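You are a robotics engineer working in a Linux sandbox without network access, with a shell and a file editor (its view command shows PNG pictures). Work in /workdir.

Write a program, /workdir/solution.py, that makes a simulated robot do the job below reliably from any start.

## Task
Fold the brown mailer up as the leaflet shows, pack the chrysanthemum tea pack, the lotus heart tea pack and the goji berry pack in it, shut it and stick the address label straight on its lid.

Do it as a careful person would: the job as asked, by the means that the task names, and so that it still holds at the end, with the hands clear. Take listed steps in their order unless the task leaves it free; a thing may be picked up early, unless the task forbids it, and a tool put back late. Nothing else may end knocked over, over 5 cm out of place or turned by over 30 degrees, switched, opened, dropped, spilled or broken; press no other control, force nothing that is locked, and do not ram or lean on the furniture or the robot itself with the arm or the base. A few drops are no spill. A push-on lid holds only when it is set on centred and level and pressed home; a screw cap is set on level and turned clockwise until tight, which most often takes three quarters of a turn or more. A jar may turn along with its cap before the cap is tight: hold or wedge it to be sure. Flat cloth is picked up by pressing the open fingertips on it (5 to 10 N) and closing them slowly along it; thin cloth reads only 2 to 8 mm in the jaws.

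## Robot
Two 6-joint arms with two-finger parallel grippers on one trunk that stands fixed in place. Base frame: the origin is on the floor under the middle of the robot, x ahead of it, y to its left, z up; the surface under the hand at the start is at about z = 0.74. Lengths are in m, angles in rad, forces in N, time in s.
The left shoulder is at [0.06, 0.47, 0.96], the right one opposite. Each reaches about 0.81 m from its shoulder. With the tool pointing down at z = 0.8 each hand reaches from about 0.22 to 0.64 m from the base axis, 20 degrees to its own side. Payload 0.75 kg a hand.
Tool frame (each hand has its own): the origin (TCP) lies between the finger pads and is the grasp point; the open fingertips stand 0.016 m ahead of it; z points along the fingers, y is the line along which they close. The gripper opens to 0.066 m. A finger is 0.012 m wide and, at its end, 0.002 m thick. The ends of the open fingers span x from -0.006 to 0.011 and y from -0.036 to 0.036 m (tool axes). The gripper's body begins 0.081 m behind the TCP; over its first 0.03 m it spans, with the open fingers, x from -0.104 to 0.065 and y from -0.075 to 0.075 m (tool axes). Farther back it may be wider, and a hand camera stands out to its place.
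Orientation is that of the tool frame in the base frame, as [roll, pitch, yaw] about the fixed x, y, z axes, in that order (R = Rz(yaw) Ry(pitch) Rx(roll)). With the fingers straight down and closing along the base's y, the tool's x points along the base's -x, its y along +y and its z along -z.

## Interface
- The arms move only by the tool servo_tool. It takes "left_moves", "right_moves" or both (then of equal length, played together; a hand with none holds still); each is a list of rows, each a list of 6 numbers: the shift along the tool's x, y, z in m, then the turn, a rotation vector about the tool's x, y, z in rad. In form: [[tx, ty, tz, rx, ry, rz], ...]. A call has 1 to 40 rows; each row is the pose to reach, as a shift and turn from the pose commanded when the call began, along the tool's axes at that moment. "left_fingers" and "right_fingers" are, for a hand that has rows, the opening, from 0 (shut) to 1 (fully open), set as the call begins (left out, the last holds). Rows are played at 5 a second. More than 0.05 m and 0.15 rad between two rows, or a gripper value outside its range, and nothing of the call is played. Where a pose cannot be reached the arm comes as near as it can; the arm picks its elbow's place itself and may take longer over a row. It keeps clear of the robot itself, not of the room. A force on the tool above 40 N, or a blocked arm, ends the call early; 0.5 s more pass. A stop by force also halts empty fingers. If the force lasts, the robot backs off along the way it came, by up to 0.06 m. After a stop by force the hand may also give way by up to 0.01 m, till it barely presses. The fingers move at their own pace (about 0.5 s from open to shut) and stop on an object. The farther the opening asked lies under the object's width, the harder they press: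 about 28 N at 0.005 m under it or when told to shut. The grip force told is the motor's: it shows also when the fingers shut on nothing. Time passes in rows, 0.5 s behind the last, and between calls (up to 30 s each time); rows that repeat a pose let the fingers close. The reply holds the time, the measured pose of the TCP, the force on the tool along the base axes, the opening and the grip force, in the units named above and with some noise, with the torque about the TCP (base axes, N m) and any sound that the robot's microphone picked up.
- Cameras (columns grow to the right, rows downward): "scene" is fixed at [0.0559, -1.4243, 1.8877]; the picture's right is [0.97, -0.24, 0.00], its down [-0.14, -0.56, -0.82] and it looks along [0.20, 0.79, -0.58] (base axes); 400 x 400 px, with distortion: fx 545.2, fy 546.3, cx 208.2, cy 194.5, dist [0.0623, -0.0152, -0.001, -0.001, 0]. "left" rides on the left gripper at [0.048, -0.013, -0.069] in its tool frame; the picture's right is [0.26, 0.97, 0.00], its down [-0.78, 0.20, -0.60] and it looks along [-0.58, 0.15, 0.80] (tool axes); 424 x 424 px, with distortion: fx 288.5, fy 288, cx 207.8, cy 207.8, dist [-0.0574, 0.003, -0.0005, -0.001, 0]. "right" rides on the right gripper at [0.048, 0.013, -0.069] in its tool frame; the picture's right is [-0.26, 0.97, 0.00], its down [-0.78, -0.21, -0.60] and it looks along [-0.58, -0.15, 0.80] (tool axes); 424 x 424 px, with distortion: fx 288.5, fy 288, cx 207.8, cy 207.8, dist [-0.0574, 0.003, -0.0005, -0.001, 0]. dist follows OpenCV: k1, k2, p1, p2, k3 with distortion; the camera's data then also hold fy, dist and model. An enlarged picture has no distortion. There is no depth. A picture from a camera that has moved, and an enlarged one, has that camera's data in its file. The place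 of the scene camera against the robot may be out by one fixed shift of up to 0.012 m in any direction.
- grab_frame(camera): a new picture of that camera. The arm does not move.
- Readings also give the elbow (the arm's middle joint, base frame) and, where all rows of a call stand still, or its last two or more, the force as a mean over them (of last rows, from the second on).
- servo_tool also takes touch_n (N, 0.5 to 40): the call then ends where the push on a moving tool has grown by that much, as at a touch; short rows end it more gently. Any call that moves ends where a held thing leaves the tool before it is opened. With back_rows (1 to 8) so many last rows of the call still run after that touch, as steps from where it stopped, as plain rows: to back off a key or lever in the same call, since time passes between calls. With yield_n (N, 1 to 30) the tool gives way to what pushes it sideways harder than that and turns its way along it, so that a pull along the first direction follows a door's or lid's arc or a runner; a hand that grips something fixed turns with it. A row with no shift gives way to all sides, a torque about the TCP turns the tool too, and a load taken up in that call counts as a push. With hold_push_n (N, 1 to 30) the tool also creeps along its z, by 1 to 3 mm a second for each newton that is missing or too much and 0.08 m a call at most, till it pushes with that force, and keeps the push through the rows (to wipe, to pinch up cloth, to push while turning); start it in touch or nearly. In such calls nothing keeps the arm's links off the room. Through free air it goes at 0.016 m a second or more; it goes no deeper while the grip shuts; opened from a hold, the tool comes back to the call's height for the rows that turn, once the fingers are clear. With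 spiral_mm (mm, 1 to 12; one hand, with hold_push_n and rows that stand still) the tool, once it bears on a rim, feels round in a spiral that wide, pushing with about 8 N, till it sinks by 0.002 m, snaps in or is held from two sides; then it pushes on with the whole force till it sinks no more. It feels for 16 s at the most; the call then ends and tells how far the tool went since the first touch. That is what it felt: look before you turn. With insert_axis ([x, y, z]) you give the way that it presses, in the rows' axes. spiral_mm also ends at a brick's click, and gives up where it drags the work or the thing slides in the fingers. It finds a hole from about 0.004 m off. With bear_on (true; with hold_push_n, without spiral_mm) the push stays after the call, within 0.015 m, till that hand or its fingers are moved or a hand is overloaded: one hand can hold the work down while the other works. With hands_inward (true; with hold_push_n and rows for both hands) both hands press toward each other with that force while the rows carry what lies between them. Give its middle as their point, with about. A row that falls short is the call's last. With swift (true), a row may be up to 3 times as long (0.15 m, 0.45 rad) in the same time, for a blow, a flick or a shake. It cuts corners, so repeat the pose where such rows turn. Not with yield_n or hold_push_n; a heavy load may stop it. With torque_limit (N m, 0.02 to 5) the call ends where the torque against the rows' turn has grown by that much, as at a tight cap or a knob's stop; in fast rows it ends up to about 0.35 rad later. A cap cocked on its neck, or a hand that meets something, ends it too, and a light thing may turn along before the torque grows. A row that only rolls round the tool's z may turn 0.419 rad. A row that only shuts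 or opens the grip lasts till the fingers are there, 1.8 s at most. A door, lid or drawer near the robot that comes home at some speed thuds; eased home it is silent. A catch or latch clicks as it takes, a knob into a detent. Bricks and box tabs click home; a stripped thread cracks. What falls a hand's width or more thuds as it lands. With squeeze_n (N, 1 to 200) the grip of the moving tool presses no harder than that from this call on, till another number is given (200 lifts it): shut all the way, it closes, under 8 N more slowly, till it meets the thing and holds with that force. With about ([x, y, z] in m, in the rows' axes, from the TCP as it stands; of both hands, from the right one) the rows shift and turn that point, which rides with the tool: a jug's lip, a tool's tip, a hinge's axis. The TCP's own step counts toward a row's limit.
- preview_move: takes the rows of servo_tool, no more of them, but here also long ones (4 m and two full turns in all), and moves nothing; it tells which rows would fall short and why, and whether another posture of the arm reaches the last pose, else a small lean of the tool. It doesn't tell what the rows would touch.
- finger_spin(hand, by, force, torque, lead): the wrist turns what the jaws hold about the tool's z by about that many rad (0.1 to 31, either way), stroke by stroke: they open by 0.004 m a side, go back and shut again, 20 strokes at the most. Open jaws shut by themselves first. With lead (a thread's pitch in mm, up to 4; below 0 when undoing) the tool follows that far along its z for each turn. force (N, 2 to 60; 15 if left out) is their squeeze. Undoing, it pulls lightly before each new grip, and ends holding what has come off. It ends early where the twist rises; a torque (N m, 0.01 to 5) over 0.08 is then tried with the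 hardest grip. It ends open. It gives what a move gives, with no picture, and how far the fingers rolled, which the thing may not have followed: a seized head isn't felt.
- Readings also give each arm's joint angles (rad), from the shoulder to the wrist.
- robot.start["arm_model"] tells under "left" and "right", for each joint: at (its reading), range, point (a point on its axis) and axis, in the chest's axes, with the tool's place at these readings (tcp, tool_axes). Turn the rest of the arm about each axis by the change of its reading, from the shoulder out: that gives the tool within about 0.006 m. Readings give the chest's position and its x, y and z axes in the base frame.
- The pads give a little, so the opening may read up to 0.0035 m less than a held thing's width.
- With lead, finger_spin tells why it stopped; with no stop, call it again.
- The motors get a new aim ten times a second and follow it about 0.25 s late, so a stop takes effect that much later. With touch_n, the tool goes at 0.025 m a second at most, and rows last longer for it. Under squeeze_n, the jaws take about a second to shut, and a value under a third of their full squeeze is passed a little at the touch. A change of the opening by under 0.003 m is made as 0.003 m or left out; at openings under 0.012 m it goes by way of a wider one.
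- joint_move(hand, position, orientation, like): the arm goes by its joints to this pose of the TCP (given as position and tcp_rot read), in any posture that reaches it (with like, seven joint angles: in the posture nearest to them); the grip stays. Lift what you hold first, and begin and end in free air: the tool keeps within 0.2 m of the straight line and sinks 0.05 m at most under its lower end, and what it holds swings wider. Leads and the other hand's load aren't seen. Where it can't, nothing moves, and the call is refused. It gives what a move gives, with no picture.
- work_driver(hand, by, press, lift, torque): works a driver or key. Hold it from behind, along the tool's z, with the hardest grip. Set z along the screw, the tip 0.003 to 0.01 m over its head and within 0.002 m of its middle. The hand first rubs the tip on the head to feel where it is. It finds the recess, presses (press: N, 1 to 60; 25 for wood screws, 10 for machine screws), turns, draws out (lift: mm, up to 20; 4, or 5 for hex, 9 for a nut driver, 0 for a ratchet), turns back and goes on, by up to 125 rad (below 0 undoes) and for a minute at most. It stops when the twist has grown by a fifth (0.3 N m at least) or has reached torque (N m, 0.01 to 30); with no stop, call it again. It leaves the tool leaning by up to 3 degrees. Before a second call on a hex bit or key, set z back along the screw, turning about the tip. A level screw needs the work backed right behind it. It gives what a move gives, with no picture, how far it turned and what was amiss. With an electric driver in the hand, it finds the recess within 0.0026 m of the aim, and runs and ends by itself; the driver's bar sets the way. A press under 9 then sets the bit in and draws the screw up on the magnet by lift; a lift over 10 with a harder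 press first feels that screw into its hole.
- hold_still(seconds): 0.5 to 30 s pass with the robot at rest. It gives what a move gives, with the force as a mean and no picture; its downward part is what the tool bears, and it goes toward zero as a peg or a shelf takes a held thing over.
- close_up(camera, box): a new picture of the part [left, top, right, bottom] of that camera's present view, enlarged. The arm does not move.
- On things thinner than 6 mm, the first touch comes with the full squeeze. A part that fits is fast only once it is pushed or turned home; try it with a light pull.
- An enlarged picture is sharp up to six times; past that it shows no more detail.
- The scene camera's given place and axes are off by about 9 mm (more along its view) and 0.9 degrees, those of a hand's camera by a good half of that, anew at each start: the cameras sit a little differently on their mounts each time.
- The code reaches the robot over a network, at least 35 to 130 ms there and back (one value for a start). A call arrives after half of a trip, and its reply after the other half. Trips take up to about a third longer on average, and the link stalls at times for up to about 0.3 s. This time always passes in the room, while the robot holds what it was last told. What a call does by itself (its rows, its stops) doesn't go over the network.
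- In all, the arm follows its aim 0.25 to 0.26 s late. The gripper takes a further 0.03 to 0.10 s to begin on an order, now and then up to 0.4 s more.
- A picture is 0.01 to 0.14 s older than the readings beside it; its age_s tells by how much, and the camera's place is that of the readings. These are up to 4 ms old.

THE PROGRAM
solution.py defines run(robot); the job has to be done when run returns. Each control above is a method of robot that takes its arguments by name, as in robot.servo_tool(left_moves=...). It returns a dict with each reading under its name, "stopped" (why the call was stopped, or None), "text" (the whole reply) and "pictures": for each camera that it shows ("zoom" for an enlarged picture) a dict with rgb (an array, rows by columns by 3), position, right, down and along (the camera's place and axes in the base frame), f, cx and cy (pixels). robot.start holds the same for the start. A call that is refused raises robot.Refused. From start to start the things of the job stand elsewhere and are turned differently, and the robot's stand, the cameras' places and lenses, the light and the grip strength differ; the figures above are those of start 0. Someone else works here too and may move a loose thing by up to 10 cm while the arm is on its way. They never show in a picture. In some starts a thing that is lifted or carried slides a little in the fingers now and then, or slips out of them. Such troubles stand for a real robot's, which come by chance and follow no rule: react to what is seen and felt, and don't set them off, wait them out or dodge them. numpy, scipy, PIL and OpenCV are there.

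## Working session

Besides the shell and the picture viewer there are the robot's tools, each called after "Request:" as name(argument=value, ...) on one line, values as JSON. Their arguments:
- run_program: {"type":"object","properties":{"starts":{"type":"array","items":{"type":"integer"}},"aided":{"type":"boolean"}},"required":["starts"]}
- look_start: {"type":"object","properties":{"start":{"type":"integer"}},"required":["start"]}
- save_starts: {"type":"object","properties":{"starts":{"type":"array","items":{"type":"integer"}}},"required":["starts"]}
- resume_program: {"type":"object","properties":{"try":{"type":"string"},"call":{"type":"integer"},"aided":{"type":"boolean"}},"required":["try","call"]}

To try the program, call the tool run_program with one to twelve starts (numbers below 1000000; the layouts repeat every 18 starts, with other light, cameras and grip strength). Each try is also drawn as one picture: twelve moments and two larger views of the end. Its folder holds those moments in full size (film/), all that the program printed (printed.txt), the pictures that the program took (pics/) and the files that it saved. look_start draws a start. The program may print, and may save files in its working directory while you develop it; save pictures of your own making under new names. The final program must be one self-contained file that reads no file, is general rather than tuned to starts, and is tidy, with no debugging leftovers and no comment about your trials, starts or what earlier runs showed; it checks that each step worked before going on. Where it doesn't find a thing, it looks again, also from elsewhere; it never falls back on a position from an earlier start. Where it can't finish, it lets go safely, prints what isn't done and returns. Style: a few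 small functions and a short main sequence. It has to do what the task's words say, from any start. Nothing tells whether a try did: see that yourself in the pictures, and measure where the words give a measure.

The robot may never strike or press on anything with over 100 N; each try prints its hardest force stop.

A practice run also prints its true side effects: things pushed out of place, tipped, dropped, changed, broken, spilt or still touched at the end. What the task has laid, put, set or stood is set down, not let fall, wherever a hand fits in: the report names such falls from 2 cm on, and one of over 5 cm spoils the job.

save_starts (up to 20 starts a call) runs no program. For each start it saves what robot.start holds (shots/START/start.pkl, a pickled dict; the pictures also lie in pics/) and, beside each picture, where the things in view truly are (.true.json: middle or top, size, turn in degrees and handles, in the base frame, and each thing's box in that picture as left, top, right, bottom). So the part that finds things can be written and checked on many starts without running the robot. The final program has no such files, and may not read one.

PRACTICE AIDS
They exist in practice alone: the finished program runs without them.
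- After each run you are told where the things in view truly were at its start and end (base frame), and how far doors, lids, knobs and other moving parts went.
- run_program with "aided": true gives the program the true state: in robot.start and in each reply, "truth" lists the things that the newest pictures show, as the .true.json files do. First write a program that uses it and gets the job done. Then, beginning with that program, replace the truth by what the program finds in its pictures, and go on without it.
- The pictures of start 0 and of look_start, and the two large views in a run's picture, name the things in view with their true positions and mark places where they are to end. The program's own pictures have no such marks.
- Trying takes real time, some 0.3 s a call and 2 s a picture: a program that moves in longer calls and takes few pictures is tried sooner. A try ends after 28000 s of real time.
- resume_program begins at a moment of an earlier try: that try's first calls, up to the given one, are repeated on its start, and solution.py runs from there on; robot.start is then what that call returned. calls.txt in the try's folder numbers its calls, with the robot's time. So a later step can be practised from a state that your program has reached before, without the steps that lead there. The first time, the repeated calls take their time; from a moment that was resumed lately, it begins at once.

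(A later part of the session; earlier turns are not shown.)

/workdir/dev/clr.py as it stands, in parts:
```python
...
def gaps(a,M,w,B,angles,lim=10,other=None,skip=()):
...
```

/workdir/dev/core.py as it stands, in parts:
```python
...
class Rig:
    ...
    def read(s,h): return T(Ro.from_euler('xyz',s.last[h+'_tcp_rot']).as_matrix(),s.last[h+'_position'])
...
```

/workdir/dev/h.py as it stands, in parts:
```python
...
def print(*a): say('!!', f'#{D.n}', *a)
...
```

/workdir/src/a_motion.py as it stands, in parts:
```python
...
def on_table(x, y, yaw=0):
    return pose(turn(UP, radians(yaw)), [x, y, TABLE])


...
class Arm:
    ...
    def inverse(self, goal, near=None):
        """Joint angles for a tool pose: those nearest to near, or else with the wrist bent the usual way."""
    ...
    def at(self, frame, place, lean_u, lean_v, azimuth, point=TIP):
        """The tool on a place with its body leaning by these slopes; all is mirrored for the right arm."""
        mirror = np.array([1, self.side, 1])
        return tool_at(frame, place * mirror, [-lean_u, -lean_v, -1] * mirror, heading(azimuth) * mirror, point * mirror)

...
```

```bash
cd /workdir && f(){ awk -v a=$2 -v b=$3 '$1>=a && $1<=b' runs/068_start$1/trace.txt | grep -vE "park|views" | sed -E 's/<[a-z_]+//' | cut -c1-${4:-150}; echo; }; f 6 277 298 140; f 5 66 69; f 5 350 355; f 11 440 445; f 5 486 530 | grep -vE "touch_down|bear"; cd dev; cat > t.py <<'E'
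exec(open('clr.py').read())
for y in (.08,.115):
  for x in (.30,.325):
    M=R.at(on_table(x,y),[-59,40,35],0,.45,-90); print(R.inverse(M).round(2), gaps(R,M,2,on_table(x,y),{'front':90,'back':85},5,skip=('front',)))
E
python3 t.py
```

```text
277 fly_in r[-71 -42 109] F[-2 -6 0] w44 box[-1 -1 0] back=81
278 clamp r[-59 -41 35] F[-2 -6 2] w44 box[-1 -1 0]
279 grip r[-57 -40 34] F[-2 -3 2] w2 box[1 -1 0] front=90 back=79
280 clamp r[-56 -39 34] F[ 0 -4 6] w2 box[2 -1 0]
281 bear r[-56 -39 34] F[-3 -7 11] w2 box[2 -1 0]
282 bear r[-56 -39 34] F[ 0 -3 12] w2 box[2 -1 0]
284 back_off l[-98 168 199] F[ 2 -2 -2] w66 box[2 -1 0]
285 back_off r[-57 -41 30] F[-1 -2 0] w12 box[2 -1 0] front=84
286 back_off r[-57 -67 75] F[ 3 6 -3] w12 box[4 -3 2] front=82
287 rise r[-58 -70 137] F[ 0 -1 -4] w12 box[4 -3 2]
288 fly_in r[-72 -41 109] F[-2 -5 1] w44 box[4 -3 2]
289 clamp r[-59 -41 35] F[-2 -4 2] w44 box[4 -3 2]
290 grip r[-57 -39 35] F[-1 -4 2] w2 box[1 -3 1] front=90
291 clamp r[-57 -39 35] F[-1 -4 6] w2 box[1 -3 1]
292 bear r[-56 -39 35] F[ 0 -2 12] w2 box[1 -3 1]
293 bear r[-56 -39 35] F[-2 -3 12] w2 box[1 -3 1]
296 carry r[-42 -35 35] F[-3 -7 15] w2 box[16 2 1]

66 bear l[-44 14 6] F[-1 2 16] w0 box[1 -2 0]
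67 bear l[-44 14 6] F[-2 3 16] w0 box[1 -2 0]
69 back_off l[-45 13 6] F[-2 2 6] w10 box[3 -2 0]

350 right_back_wall l[135 170 201] F[-6 1 1] w66 box[-0 0 0]
351 right_back_wall l[136 63 201] F[-5 3 1] w66 box[-0 0 0]
352 grip l[138 62 201] F[-5 2 0] w8 box[-0 0 0]
353 right_back_wall l[ 33 63 216] F[ 5 -3 -1] w8 box[-0 1 0] tilt1 back=92 lid=4
354 wait r[-61 -40 34] F[2 0 9] w2 box[-0 1 0] tilt1
355 right_back_wall l[ 70 169 217] F[ 5 -3 -2] w66 box[-0 1 0] back=86 lid=1

440 right_back_wall l[138 169 200] F[-5 2 1] w66 box[-0 -0 -0]
441 right_back_wall l[140 62 200] F[-5 3 1] w66 box[-0 -0 -0]
442 grip l[141 61 201] F[-4 3 1] w8 box[-0 -0 -0]
443 right_back_wall l[ 33 62 215] F[ 5 -4 -2] w8 box[-0 -0 -0] tilt1 back=92 lid=4
444 wait r[-62 -40 35] F[ 2 0 13] w2 box[-0 -0 -0] tilt1
445 right_back_wall l[ 69 169 217] F[ 5 -3 -1] w66 box[-0 -0 -0] back=84 lid=1

486 fly_in r[-36 -33 135] F[-2 -5 0] w0 box[-1 0 0]
487 fly_in r[-26 -10 111] F[-2 -6 0] w0 box[-1 0 0]
494 fold_wing l[128 223 119] F[-4 2 3] w66 box[0 1 0]
495 fold_wing l[111 116 119] F[-2 0 0] w66 box[0 1 0]
496 fold_wing l[ 58 70 120] F[-4 5 2] w66 box[0 1 0] back=91 LW=125 lid=2
497 fold_wing l[ 50 61 119] F[ 4 0 -2] w42 box[0 1 0] back=90 LW=133 lid=-2
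498 fold_wing l[ 52 51 121] F[-4 5 2] w22 box[0 1 0] LW=154
499 wait r[-13 -9 3] F[-1 1 21] w0 box[0 1 0]
500 fold_wing l[ 50 186 121] F[ 4 -2 -3] w66 box[0 1 0]
506 rise r[-12 -8 105] F[-1 -1 -3] w0 box[-1 -1 0] LW=89
509 fly_in l[-27 9 109] F[-2 5 1] w0 box[-1 -1 0]
516 fold_wing r[ 130 -224 119] F[-5 1 2] w66 box[-0 1 -0]
517 fold_wing r[ 111 -117 122] F[ 6 2 -3] w66 box[-0 1 -0]
518 fold_wing r[ 57 -70 120] F[-6 -4 2] w66 box[-0 1 -0] back=91 RW=126 lid=1
519 fold_wing r[ 49 -61 120] F[ 3 0 -3] w42 box[-0 1 -0] back=90 RW=133 lid=-2
520 fold_wing r[ 52 -51 120] F[-5 -4 2] w22 box[-0 1 -0] RW=154
521 wait l[-15 10 4] F[ 0 -2 18] w0 box[-0 1 -0]
522 fold_wing r[ 49 -187 122] F[ 4 2 -5] w66 box[-0 1 -0] RW=90
528 fold_wing r[ 130 -222 115] F[-4 -1 2] w66 box[0 -2 0]
529 fold_wing r[ 114 -118 119] F[ 5 2 -4] w66 box[0 -2 0]
530 fold_wing r[ 58 -69 120] F[-3 -4 3] w66 box[0 -2 0] RW=126

[1.16 0.64 1.63 0.35 0.5  2.46] 
[1.11 0.67 1.58 0.36 0.54 2.41] 
[1.19 0.73 1.46 0.28 0.57 2.55] 
[1.14 0.76 1.4  0.3  0.61 2.5 ] 
```

```bash
cd /workdir && ls && wc -l src/* && cat mk.sh
```

```text
__pycache__
dev
f.sh
geo.py
last.sh
lg.sh
mk.sh
mont.py
pics
runs
shots
solution.py
src
start0
  381 src/a_motion.py
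  101 src/b_model.py
  242 src/c_track.py
  202 src/d_find.py
  568 src/e_fold.py
  229 src/f_main.py
 1723 total
#!/bin/bash
# mk.sh [stop label] : dev build;  mk.sh final : the program alone
cd /workdir
if [ "$1" = final ]; then cat src/*.py > solution.py; else cat src/*.py dev/h.py > solution.py; [ -n "$1" ] && echo "STOP = '$1'" >> solution.py; [ -n "$2" ] && cat $2 >> solution.py; fi
python3 -m py_compile solution.py && python3 -m pyflakes solution.py 2>/dev/null | head; true
```

```bash
cd /workdir && cat src/a_motion.py
```

```text
"""Folds the mailer, packs the three tea packs, shuts the lid and sticks the label on it.

Poses are 4 x 4 matrices in the base frame, in m. Points on the mailer and on other things are given in mm in the
thing's own frame: u from the front wall toward the lid, v to the left, z up. Angles of creases are in degrees.
"""
import contextlib
import copy
import itertools

import cv2
import numpy as np
from numpy import degrees, radians
from numpy.linalg import inv, norm
from scipy.spatial.transform import Rotation

TABLE = 0.74
U, V, UP = np.eye(3)
NO_PUSH = np.zeros(3)
TIP = np.array([0.003, 0, 0.0155])
FULL_OPENING = 66


class Trouble(Exception):
    """A move or a step did not go as planned."""


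# ---------------------------------------------------------------- geometry

def turn(axis, angle):
    return cv2.Rodrigues(np.asarray(axis, float) * angle)[0]


def pose(axes=np.eye(3), origin=(0, 0, 0)):
    matrix = np.eye(4)
    matrix[:3, :3], matrix[:3, 3] = axes, origin
    return matrix


def from_twist(twist):
    return pose(turn(twist[3:], 1), twist[:3])


def to_twist(matrix):
    return np.r_[matrix[:3, 3], Rotation.from_matrix(matrix[:3, :3]).as_rotvec()]


def apply(matrix, points):
    return np.asarray(points) @ matrix[:3, :3].T + matrix[:3, 3]


def unit(vector):
    return np.asarray(vector, float) / norm(vector)


def shifted(matrix, shift):
    return pose(origin=shift) @ matrix


def on_table(x, y, yaw=0):
    return pose(turn(UP, radians(yaw)), [x, y, TABLE])


def yaw_of(matrix):
    return degrees(np.arctan2(matrix[1, 0], matrix[0, 0]))


def heading(azimuth, dip=0):
    azimuth, dip = radians([azimuth, dip])
    return np.array([np.cos(azimuth) * np.cos(dip), np.sin(azimuth) * np.cos(dip), -np.sin(dip)])


def tool_axes(along, across):
    """Tool axes with z along the given way and x as near as can be to across."""
    z = unit(along)
    x = unit(across - z * np.dot(across, z))
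    return np.column_stack([x, np.cross(z, x), z])


def tool_at(frame, place, along, across, point=TIP):
    """The tool pose that puts a point of the tool on a place (mm) of a frame."""
    axes = tool_axes(along, across)
    return frame @ pose(axes, np.array(place) / 1000 - axes @ point)


def between(start, end, step=0.025, angle=0.12, count=1):
    """At least count evenly spaced poses after start, up to end."""
    rotation, shift = to_twist(inv(start) @ end)[3:], end[:3, 3] - start[:3, 3]
    count = int(np.ceil(max(count, norm(shift) / step, norm(rotation) / angle)))
    return [pose(start[:3, :3] @ turn(rotation, t), start[:3, 3] + shift * t) for t in np.arange(1, count + 1) / count]


# ---------------------------------------------------------------- arms

JOINT_RANGE = np.array([[-3.054, -1.815, 0.035, -3.054, -1.8326, -3.054], [3.054, 1.2217, 3.1067, 3.054, 2.199, 3.054]])
JOINT_STIFFNESS = np.array([160, 260, 400, 70, 110, 20])
UPPER_ARM, FOREARM, HAND = np.array([0.0595, 0, 0.3]), 0.3, 0.1998


class Arm:
    """One arm: its kinematics, a model of its soft joints, and moves given as true poses of the tool.

    A goal is a pose, or a pair of a pose and the force (N, base axes) with which the fingertip is to push there.
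    """

    def __init__(self, rig, name, side):
        self.rig, self.name, self.side = rig, name, side
        self.shoulder = np.array([0.06, side * 0.47, 0.96])
        self.offsets, self.bias = np.zeros(6), np.zeros(6)
        axes = [[0.256 * side, -0.7758, -0.5767], [0.9667, 0.2055 * side, 0.1525 * side], [0, -0.5966, 0.8026]]
        self.mount = pose(Rotation.from_matrix(axes).as_matrix(), [0.0478, -0.0127 * side, -0.0696])
        self.holding = False
        self.settle()

    def chain(self, q):
        """The tool's pose, the elbow and the wrist at these joint angles."""
        upper = turn(UP, -self.side * q[0]) @ turn(V, q[1])
        fore = upper @ turn(V, q[2])
        axes = fore @ turn(UP, -self.side * q[3]) @ turn(V, q[4]) @ turn(UP, -self.side * q[5])
        elbow = self.shoulder + upper @ UPPER_ARM
        wrist = elbow + FOREARM * fore[:, 2]
        return pose(axes, wrist + HAND * axes[:, 2]), elbow, wrist

    def forward(self, q):
        return self.chain(q)[0]

    def inverse(self, goal, near=None):
        """Joint angles for a tool pose: those nearest to near, or else with the wrist bent the usual way."""
        wrist = goal[:3, 3] - HAND * goal[:3, 2] - self.shoulder
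        upper, crook = norm(UPPER_ARM), np.arctan2(UPPER_ARM[0], UPPER_ARM[2])
        cosine = (wrist @ wrist - upper ** 2 - FOREARM ** 2) / (2 * upper * FOREARM)
        if abs(cosine) > 1:
            raise Trouble(f'out of the {self.name} arm\'s reach')
        waist, bend = np.arctan2(wrist[1], wrist[0]), np.arccos(cosine)
        rise = np.arctan2(norm(wrist[:2]), wrist[2]) - np.arctan2(FOREARM * np.sin(bend), upper + FOREARM * cosine)
        rest = (turn(UP, waist) @ turn(V, rise + bend)).T @ goal[:3, :3]
        signs = np.array([-self.side, 1, 1, -self.side, 1, -self.side])
        both = [signs * [waist, rise - crook, bend + crook, np.arctan2(k * rest[1, 2], k * rest[0, 2]),
                         k * np.arccos(np.clip(rest[2, 2], -1, 1)), np.arctan2(k * rest[2, 1], -k * rest[2, 0])]
                for k in (1, -1)]
        if near is None:
            return both[0]
        return min((near + (q - near + np.pi) % (2 * np.pi) - np.pi for q in both), key=lambda q: abs(q - near).sum())

    def room(self, q):
        """How far (rad) these joint angles are from the nearest end of a joint's range."""
        return min((q - self.offsets - JOINT_RANGE[0]).min(), (JOINT_RANGE[1] - q + self.offsets).min())

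    def ease_of(self, goal):
        """How far (rad) a pose is from the joints' ends and from a straight wrist; below 0 if out of reach."""
        try:
            q = self.inverse(goal)
        except Trouble:
            return -1
        return min(self.room(q), q[4])

    def jacobian(self, q):
        tip = apply(self.forward(q), TIP)
        return np.array([apply(self.forward(q + 1e-6 * step), TIP) - tip for step in np.eye(6)]).T / 1e-6

    def slack(self, q):
        """By how much (rad) each joint trails its command through friction, and by how much it sags."""
        tool, elbow, wrist = self.chain(q)
        masses = 0.6 * elbow + 0.375 * (elbow + wrist) + 0.9 * (wrist + 0.1 * tool[:3, 2]) - 2.25 * self.shoulder
        load = 9.81 * masses @ turn(UP, -self.side * q[0])[:, 0]
        return np.array([2.5, 7 + 1.6 * load, 7, 2.5, 3.5, 2.5]) / 1000, np.array([0, 4.5 + 2.4 * load, 5.5, -2.3, 0, 0]) / 1000

    def reading(self, what):
        return np.array(self.rig.reply[f'{self.name}_{what}'])

    def read_pose(self):
        return pose(Rotation.from_euler('xyz', self.reading('tcp_rot')).as_matrix(), self.reading('position'))

    def joints(self):
        """The joint angles as read, refined by the finer reading of the tool's pose."""
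        coarse = np.delete(self.reading('joint angles'), 2)
        try:
            fine = self.inverse(self.read_pose(), coarse)
        except Trouble:
            return coarse
        return fine if abs(fine - coarse).max() < 0.02 else coarse

    def actual(self):
        return self.forward(self.joints() + self.offsets)

    def goal(self):
        return self.forward(self.aim + self.offsets)

    def miss(self):
        return apply(self.goal(), TIP) - apply(self.actual(), TIP)

    def opening(self):
        return 1000 * float(self.reading('width'))

    def at(self, frame, place, lean_u, lean_v, azimuth, point=TIP):
        """The tool on a place with its body leaning by these slopes; all is mirrored for the right arm."""
        mirror = np.array([1, self.side, 1])
        return tool_at(frame, place * mirror, [-lean_u, -lean_v, -1] * mirror, heading(azimuth) * mirror, point * mirror)

    def way_in(self, frame, vector):
        """A direction given in a frame, mirrored for the right arm, in base axes."""
        return frame[:3, :3] @ (vector * np.array([1, self.side, 1]))

    def settle(self):
        """Makes the commanded pose equal to the pose as read, so that later rows start from a known pose."""
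        position, angles = self.reading('position').round(4), self.reading('tcp_rot').round(3)
        self.command = pose(Rotation.from_euler('xyz', angles).as_matrix(), position)
        self.aim = self.joints() + self.slack(self.joints())[1]
        self.way, self.push, self.settled = np.zeros(6), NO_PUSH, False
        with contextlib.suppress(Trouble):
            self.rig.call('joint_move', hand=self.name, position=position.tolist(), orientation=angles.tolist())
            self.settled = True

    def commands(self, path):
        """For each pair of joint angles and push: the pose to command, and the arm's state once it is there."""
        aim, way, push, rows = self.aim, self.way, self.push, []
        for q, force in path:
            give = self.jacobian(q).T / JOINT_STIFFNESS[:, None]
            q = q - self.offsets
            way = np.clip(way + (q - aim + 0.15 * give @ (force - push)) / 0.003, -1, 1)
            aim, push = q, force
            friction, sag = self.slack(q)
            rows.append((self.forward(q + give @ push + friction * way - sag + self.bias), aim, way, push))
        return rows

    def reaching(self, goal, near=None):
        """Joint angles for a pose. If it lies too far out, the tool leans toward the shoulder about its tip."""
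        tip = apply(goal, TIP)
        axis = unit(np.cross(goal[:3, 2], tip - self.shoulder))
        for lean in np.arange(0, 0.3, 0.01):
            axes = turn(axis, lean) @ goal[:3, :3]
            with contextlib.suppress(Trouble):
                q = self.inverse(pose(axes, tip - axes @ TIP), near)
                if q[1] - self.offsets[1] < JOINT_RANGE[1, 1] - 0.05 and q[2] > 0.3:
                    return q
        raise Trouble(f'out of the {self.name} arm\'s reach')

    def checked(self, q):
        """The joint angles with the wrist's roll kept a little inside its range, if they are within reach."""
        roll = np.clip(q[5], JOINT_RANGE[0, 5] + 0.05, JOINT_RANGE[1, 5] - 0.05)
        if abs(roll - q[5]) > 0.4 or self.room(np.r_[q[:5], 0]) < 0:
            raise Trouble(f'beyond a joint\'s range in the {self.name} arm')
        return np.r_[q[:5], roll]

    def line(self, goals, step=0.025):
        """The path that runs straight through the goals."""
        start, q, push, path = self.goal(), self.aim + self.offsets, self.push, []
        for goal in goals:
            end, force = goal if isinstance(goal, tuple) else (goal, NO_PUSH)
            poses = between(start, end, step, count=max(1, norm(force - push) / 6))
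            for i, middle in enumerate(poses, 1):
                q = self.checked(self.reaching(middle, q))
                path.append((q, push + (force - push) * i / len(poses)))
            start, push = end, force
        return path

    def swing(self, goals):
        """The path on which the joints turn evenly from goal to goal."""
        start, path, shares = self.aim + self.offsets, [], np.linspace(0, 1, 41)
        for goal in goals:
            end = self.reaching(goal)
            end = self.checked(np.r_[end[:5], (end[5] + 3) % (2 * np.pi) - 3])
            poses = [self.forward(start + (end - start) * t) for t in shares]
            steps = np.array([to_twist(inv(a) @ b) for a, b in zip(poses, poses[1:])])
            rows = np.r_[0, np.maximum(norm(steps[:, :3], axis=1) / 0.04, norm(steps[:, 3:], axis=1) / 0.135).cumsum()]
            marks = np.linspace(0, rows[-1], int(rows[-1]) + 2)[1:]
            path += [(start + (end - start) * t, NO_PUSH) for t in np.interp(marks, rows, shares)]
            start = end
        return path

    def go(self, *goals, step=0.025, **options):
        self.rig.go({self: goals}, step, **options)

    def fly(self, *goals, **options):
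        self.rig.fly({self: goals}, **options)

    def grip(self, opening, rows=3, **options):
        self.go(*[(self.goal(), self.push)] * rows, opening=opening, **options)

    def take_card(self):
        self.grip(0, 4, squeeze_n=200)
        if not 0.9 < self.opening() < 5:
            raise Trouble('the jaws did not shut on the card')

    def learn(self, gain):
        error = np.clip(self.aim - self.joints() - 0.002 * self.way, -0.01, 0.01)
        self.bias = np.clip(self.bias + gain * error, -0.012, 0.012)

    def trim(self):
        """In free air, takes out what is left between the goal and the place reached."""
        for _ in range(2):
            if norm(self.miss()) < 0.002:
                return
            error = self.aim - self.joints()
            self.learn(0.7 * (self.way * np.sign(error) > 0.9))
            self.way = np.where(abs(error) > 0.003, np.sign(error), self.way)
            self.go((self.goal(), self.push))

    def rise(self, height=0.1):
        self.go(shifted(self.goal(), 0.008 * UP), shifted(self.goal(), height * UP))

    def bear(self, force):
        """Presses down until the force reads as asked."""
        for _ in range(6):
            short = force - self.reading('ft_force')[2]
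            if abs(short) < 3:
                return
            self.go((self.goal(), self.push - np.clip(0.7 * short, -8, 10) * UP))

    def touch_down(self, goal, force):
        """Comes down on the surface at the goal and presses on it."""
        self.go(shifted(goal, 0.012 * UP))
        self.go(shifted(goal, 0.002 * UP), (shifted(goal, 0.002 * UP), -min(6, force / 2) * UP), step=0.006)
        self.bear(force)

    def crease(self, normal, rounds=8):
        """Keeps the fingertip on its goal against a crease that slowly gives, with 27 N at most."""
        for _ in range(rounds):
            more = min(np.clip(800 * self.miss() @ normal, -4, 4), 27 + self.reading('ft_force') @ normal)
            self.go((self.goal(), self.push + more * normal))


class Rig:
    """The robot with its two arms."""

    def __init__(self, robot):
        self.robot, self.reply, self.clicks = robot, robot.start, 0
        self.arms = self.left, self.right = Arm(self, 'left', 1), Arm(self, 'right', -1)
        self.left.other, self.right.other = self.right, self.left

    def call(self, name, **arguments):
        try:
            reply = getattr(self.robot, name)(**arguments)
        except self.robot.Refused as refusal:
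            raise Trouble(f'{name} was refused: {refusal}') from None
        if 'left_position' in reply:
            self.reply = reply
        self.clicks += str(reply.get('heard')).count('click')
        return reply

    def wait(self, seconds):
        self.call('hold_still', seconds=seconds)

    def go(self, goals, step=0.025, **options):
        self.play({arm: arm.line(poses, step) for arm, poses in goals.items()}, **options)

    def fly(self, goals, **options):
        for arm in goals:
            if not arm.settled:
                arm.settle()
        paths = {arm: arm.swing(poses) for arm, poses in goals.items()}
        self.play(paths, **options)
        for arm, path in paths.items():
            arm.learn(0.3 * (abs(path[-1][0] - path[-3:][0][0]) > 0.01))

    def play(self, paths, opening=None, **options):
        """Plays the arms' paths together; the opening (mm) is set as they begin."""
        length = max(map(len, paths.values()))
        plans = {arm: arm.commands(path + path[-1:] * (length - len(path))) for arm, path in paths.items()}
        if opening is not None:
            options.update({f'{arm.name}_fingers': min(1, opening / FULL_OPENING) for arm in paths})
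        rows, last = [], {arm: arm.command for arm in paths}
        for i in range(length):
            count = max(len(between(last[arm], plans[arm][i][0], 0.048, 0.145)) for arm in paths)
            parts = [between(last[arm], plans[arm][i][0], 1, 4, count) for arm in paths]
            rows += [(i, dict(zip(paths, poses))) for poses in zip(*parts)]
            last = rows[-1][1]
        for first in range(0, len(rows), 40):
            part = rows[first:first + 40]
            moves = {f'{arm.name}_moves': [to_twist(inv(arm.command) @ row[arm]).tolist() for _, row in part] for arm in paths}
            reply = self.call('servo_tool', **moves, **options)
            for arm in paths:
                arm.command = part[-1][1][arm]
                _, arm.aim, arm.way, arm.push = plans[arm][part[-1][0]]
            stop = reply['stopped'] or ('out of reach' in reply['text'] and 'a pose was out of reach')
            if stop:
                for arm in paths:
                    arm.settle()
                if 'left the tool' not in stop or any(arm.holding for arm in paths):
                    raise Trouble(stop)
                done = part[min(int(stop.split('row ')[1].split()[0]), len(part)) - 1][0]
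                return self.play({arm: path[min(done, len(path) - 1):] for arm, path in paths.items()}, **options)
```

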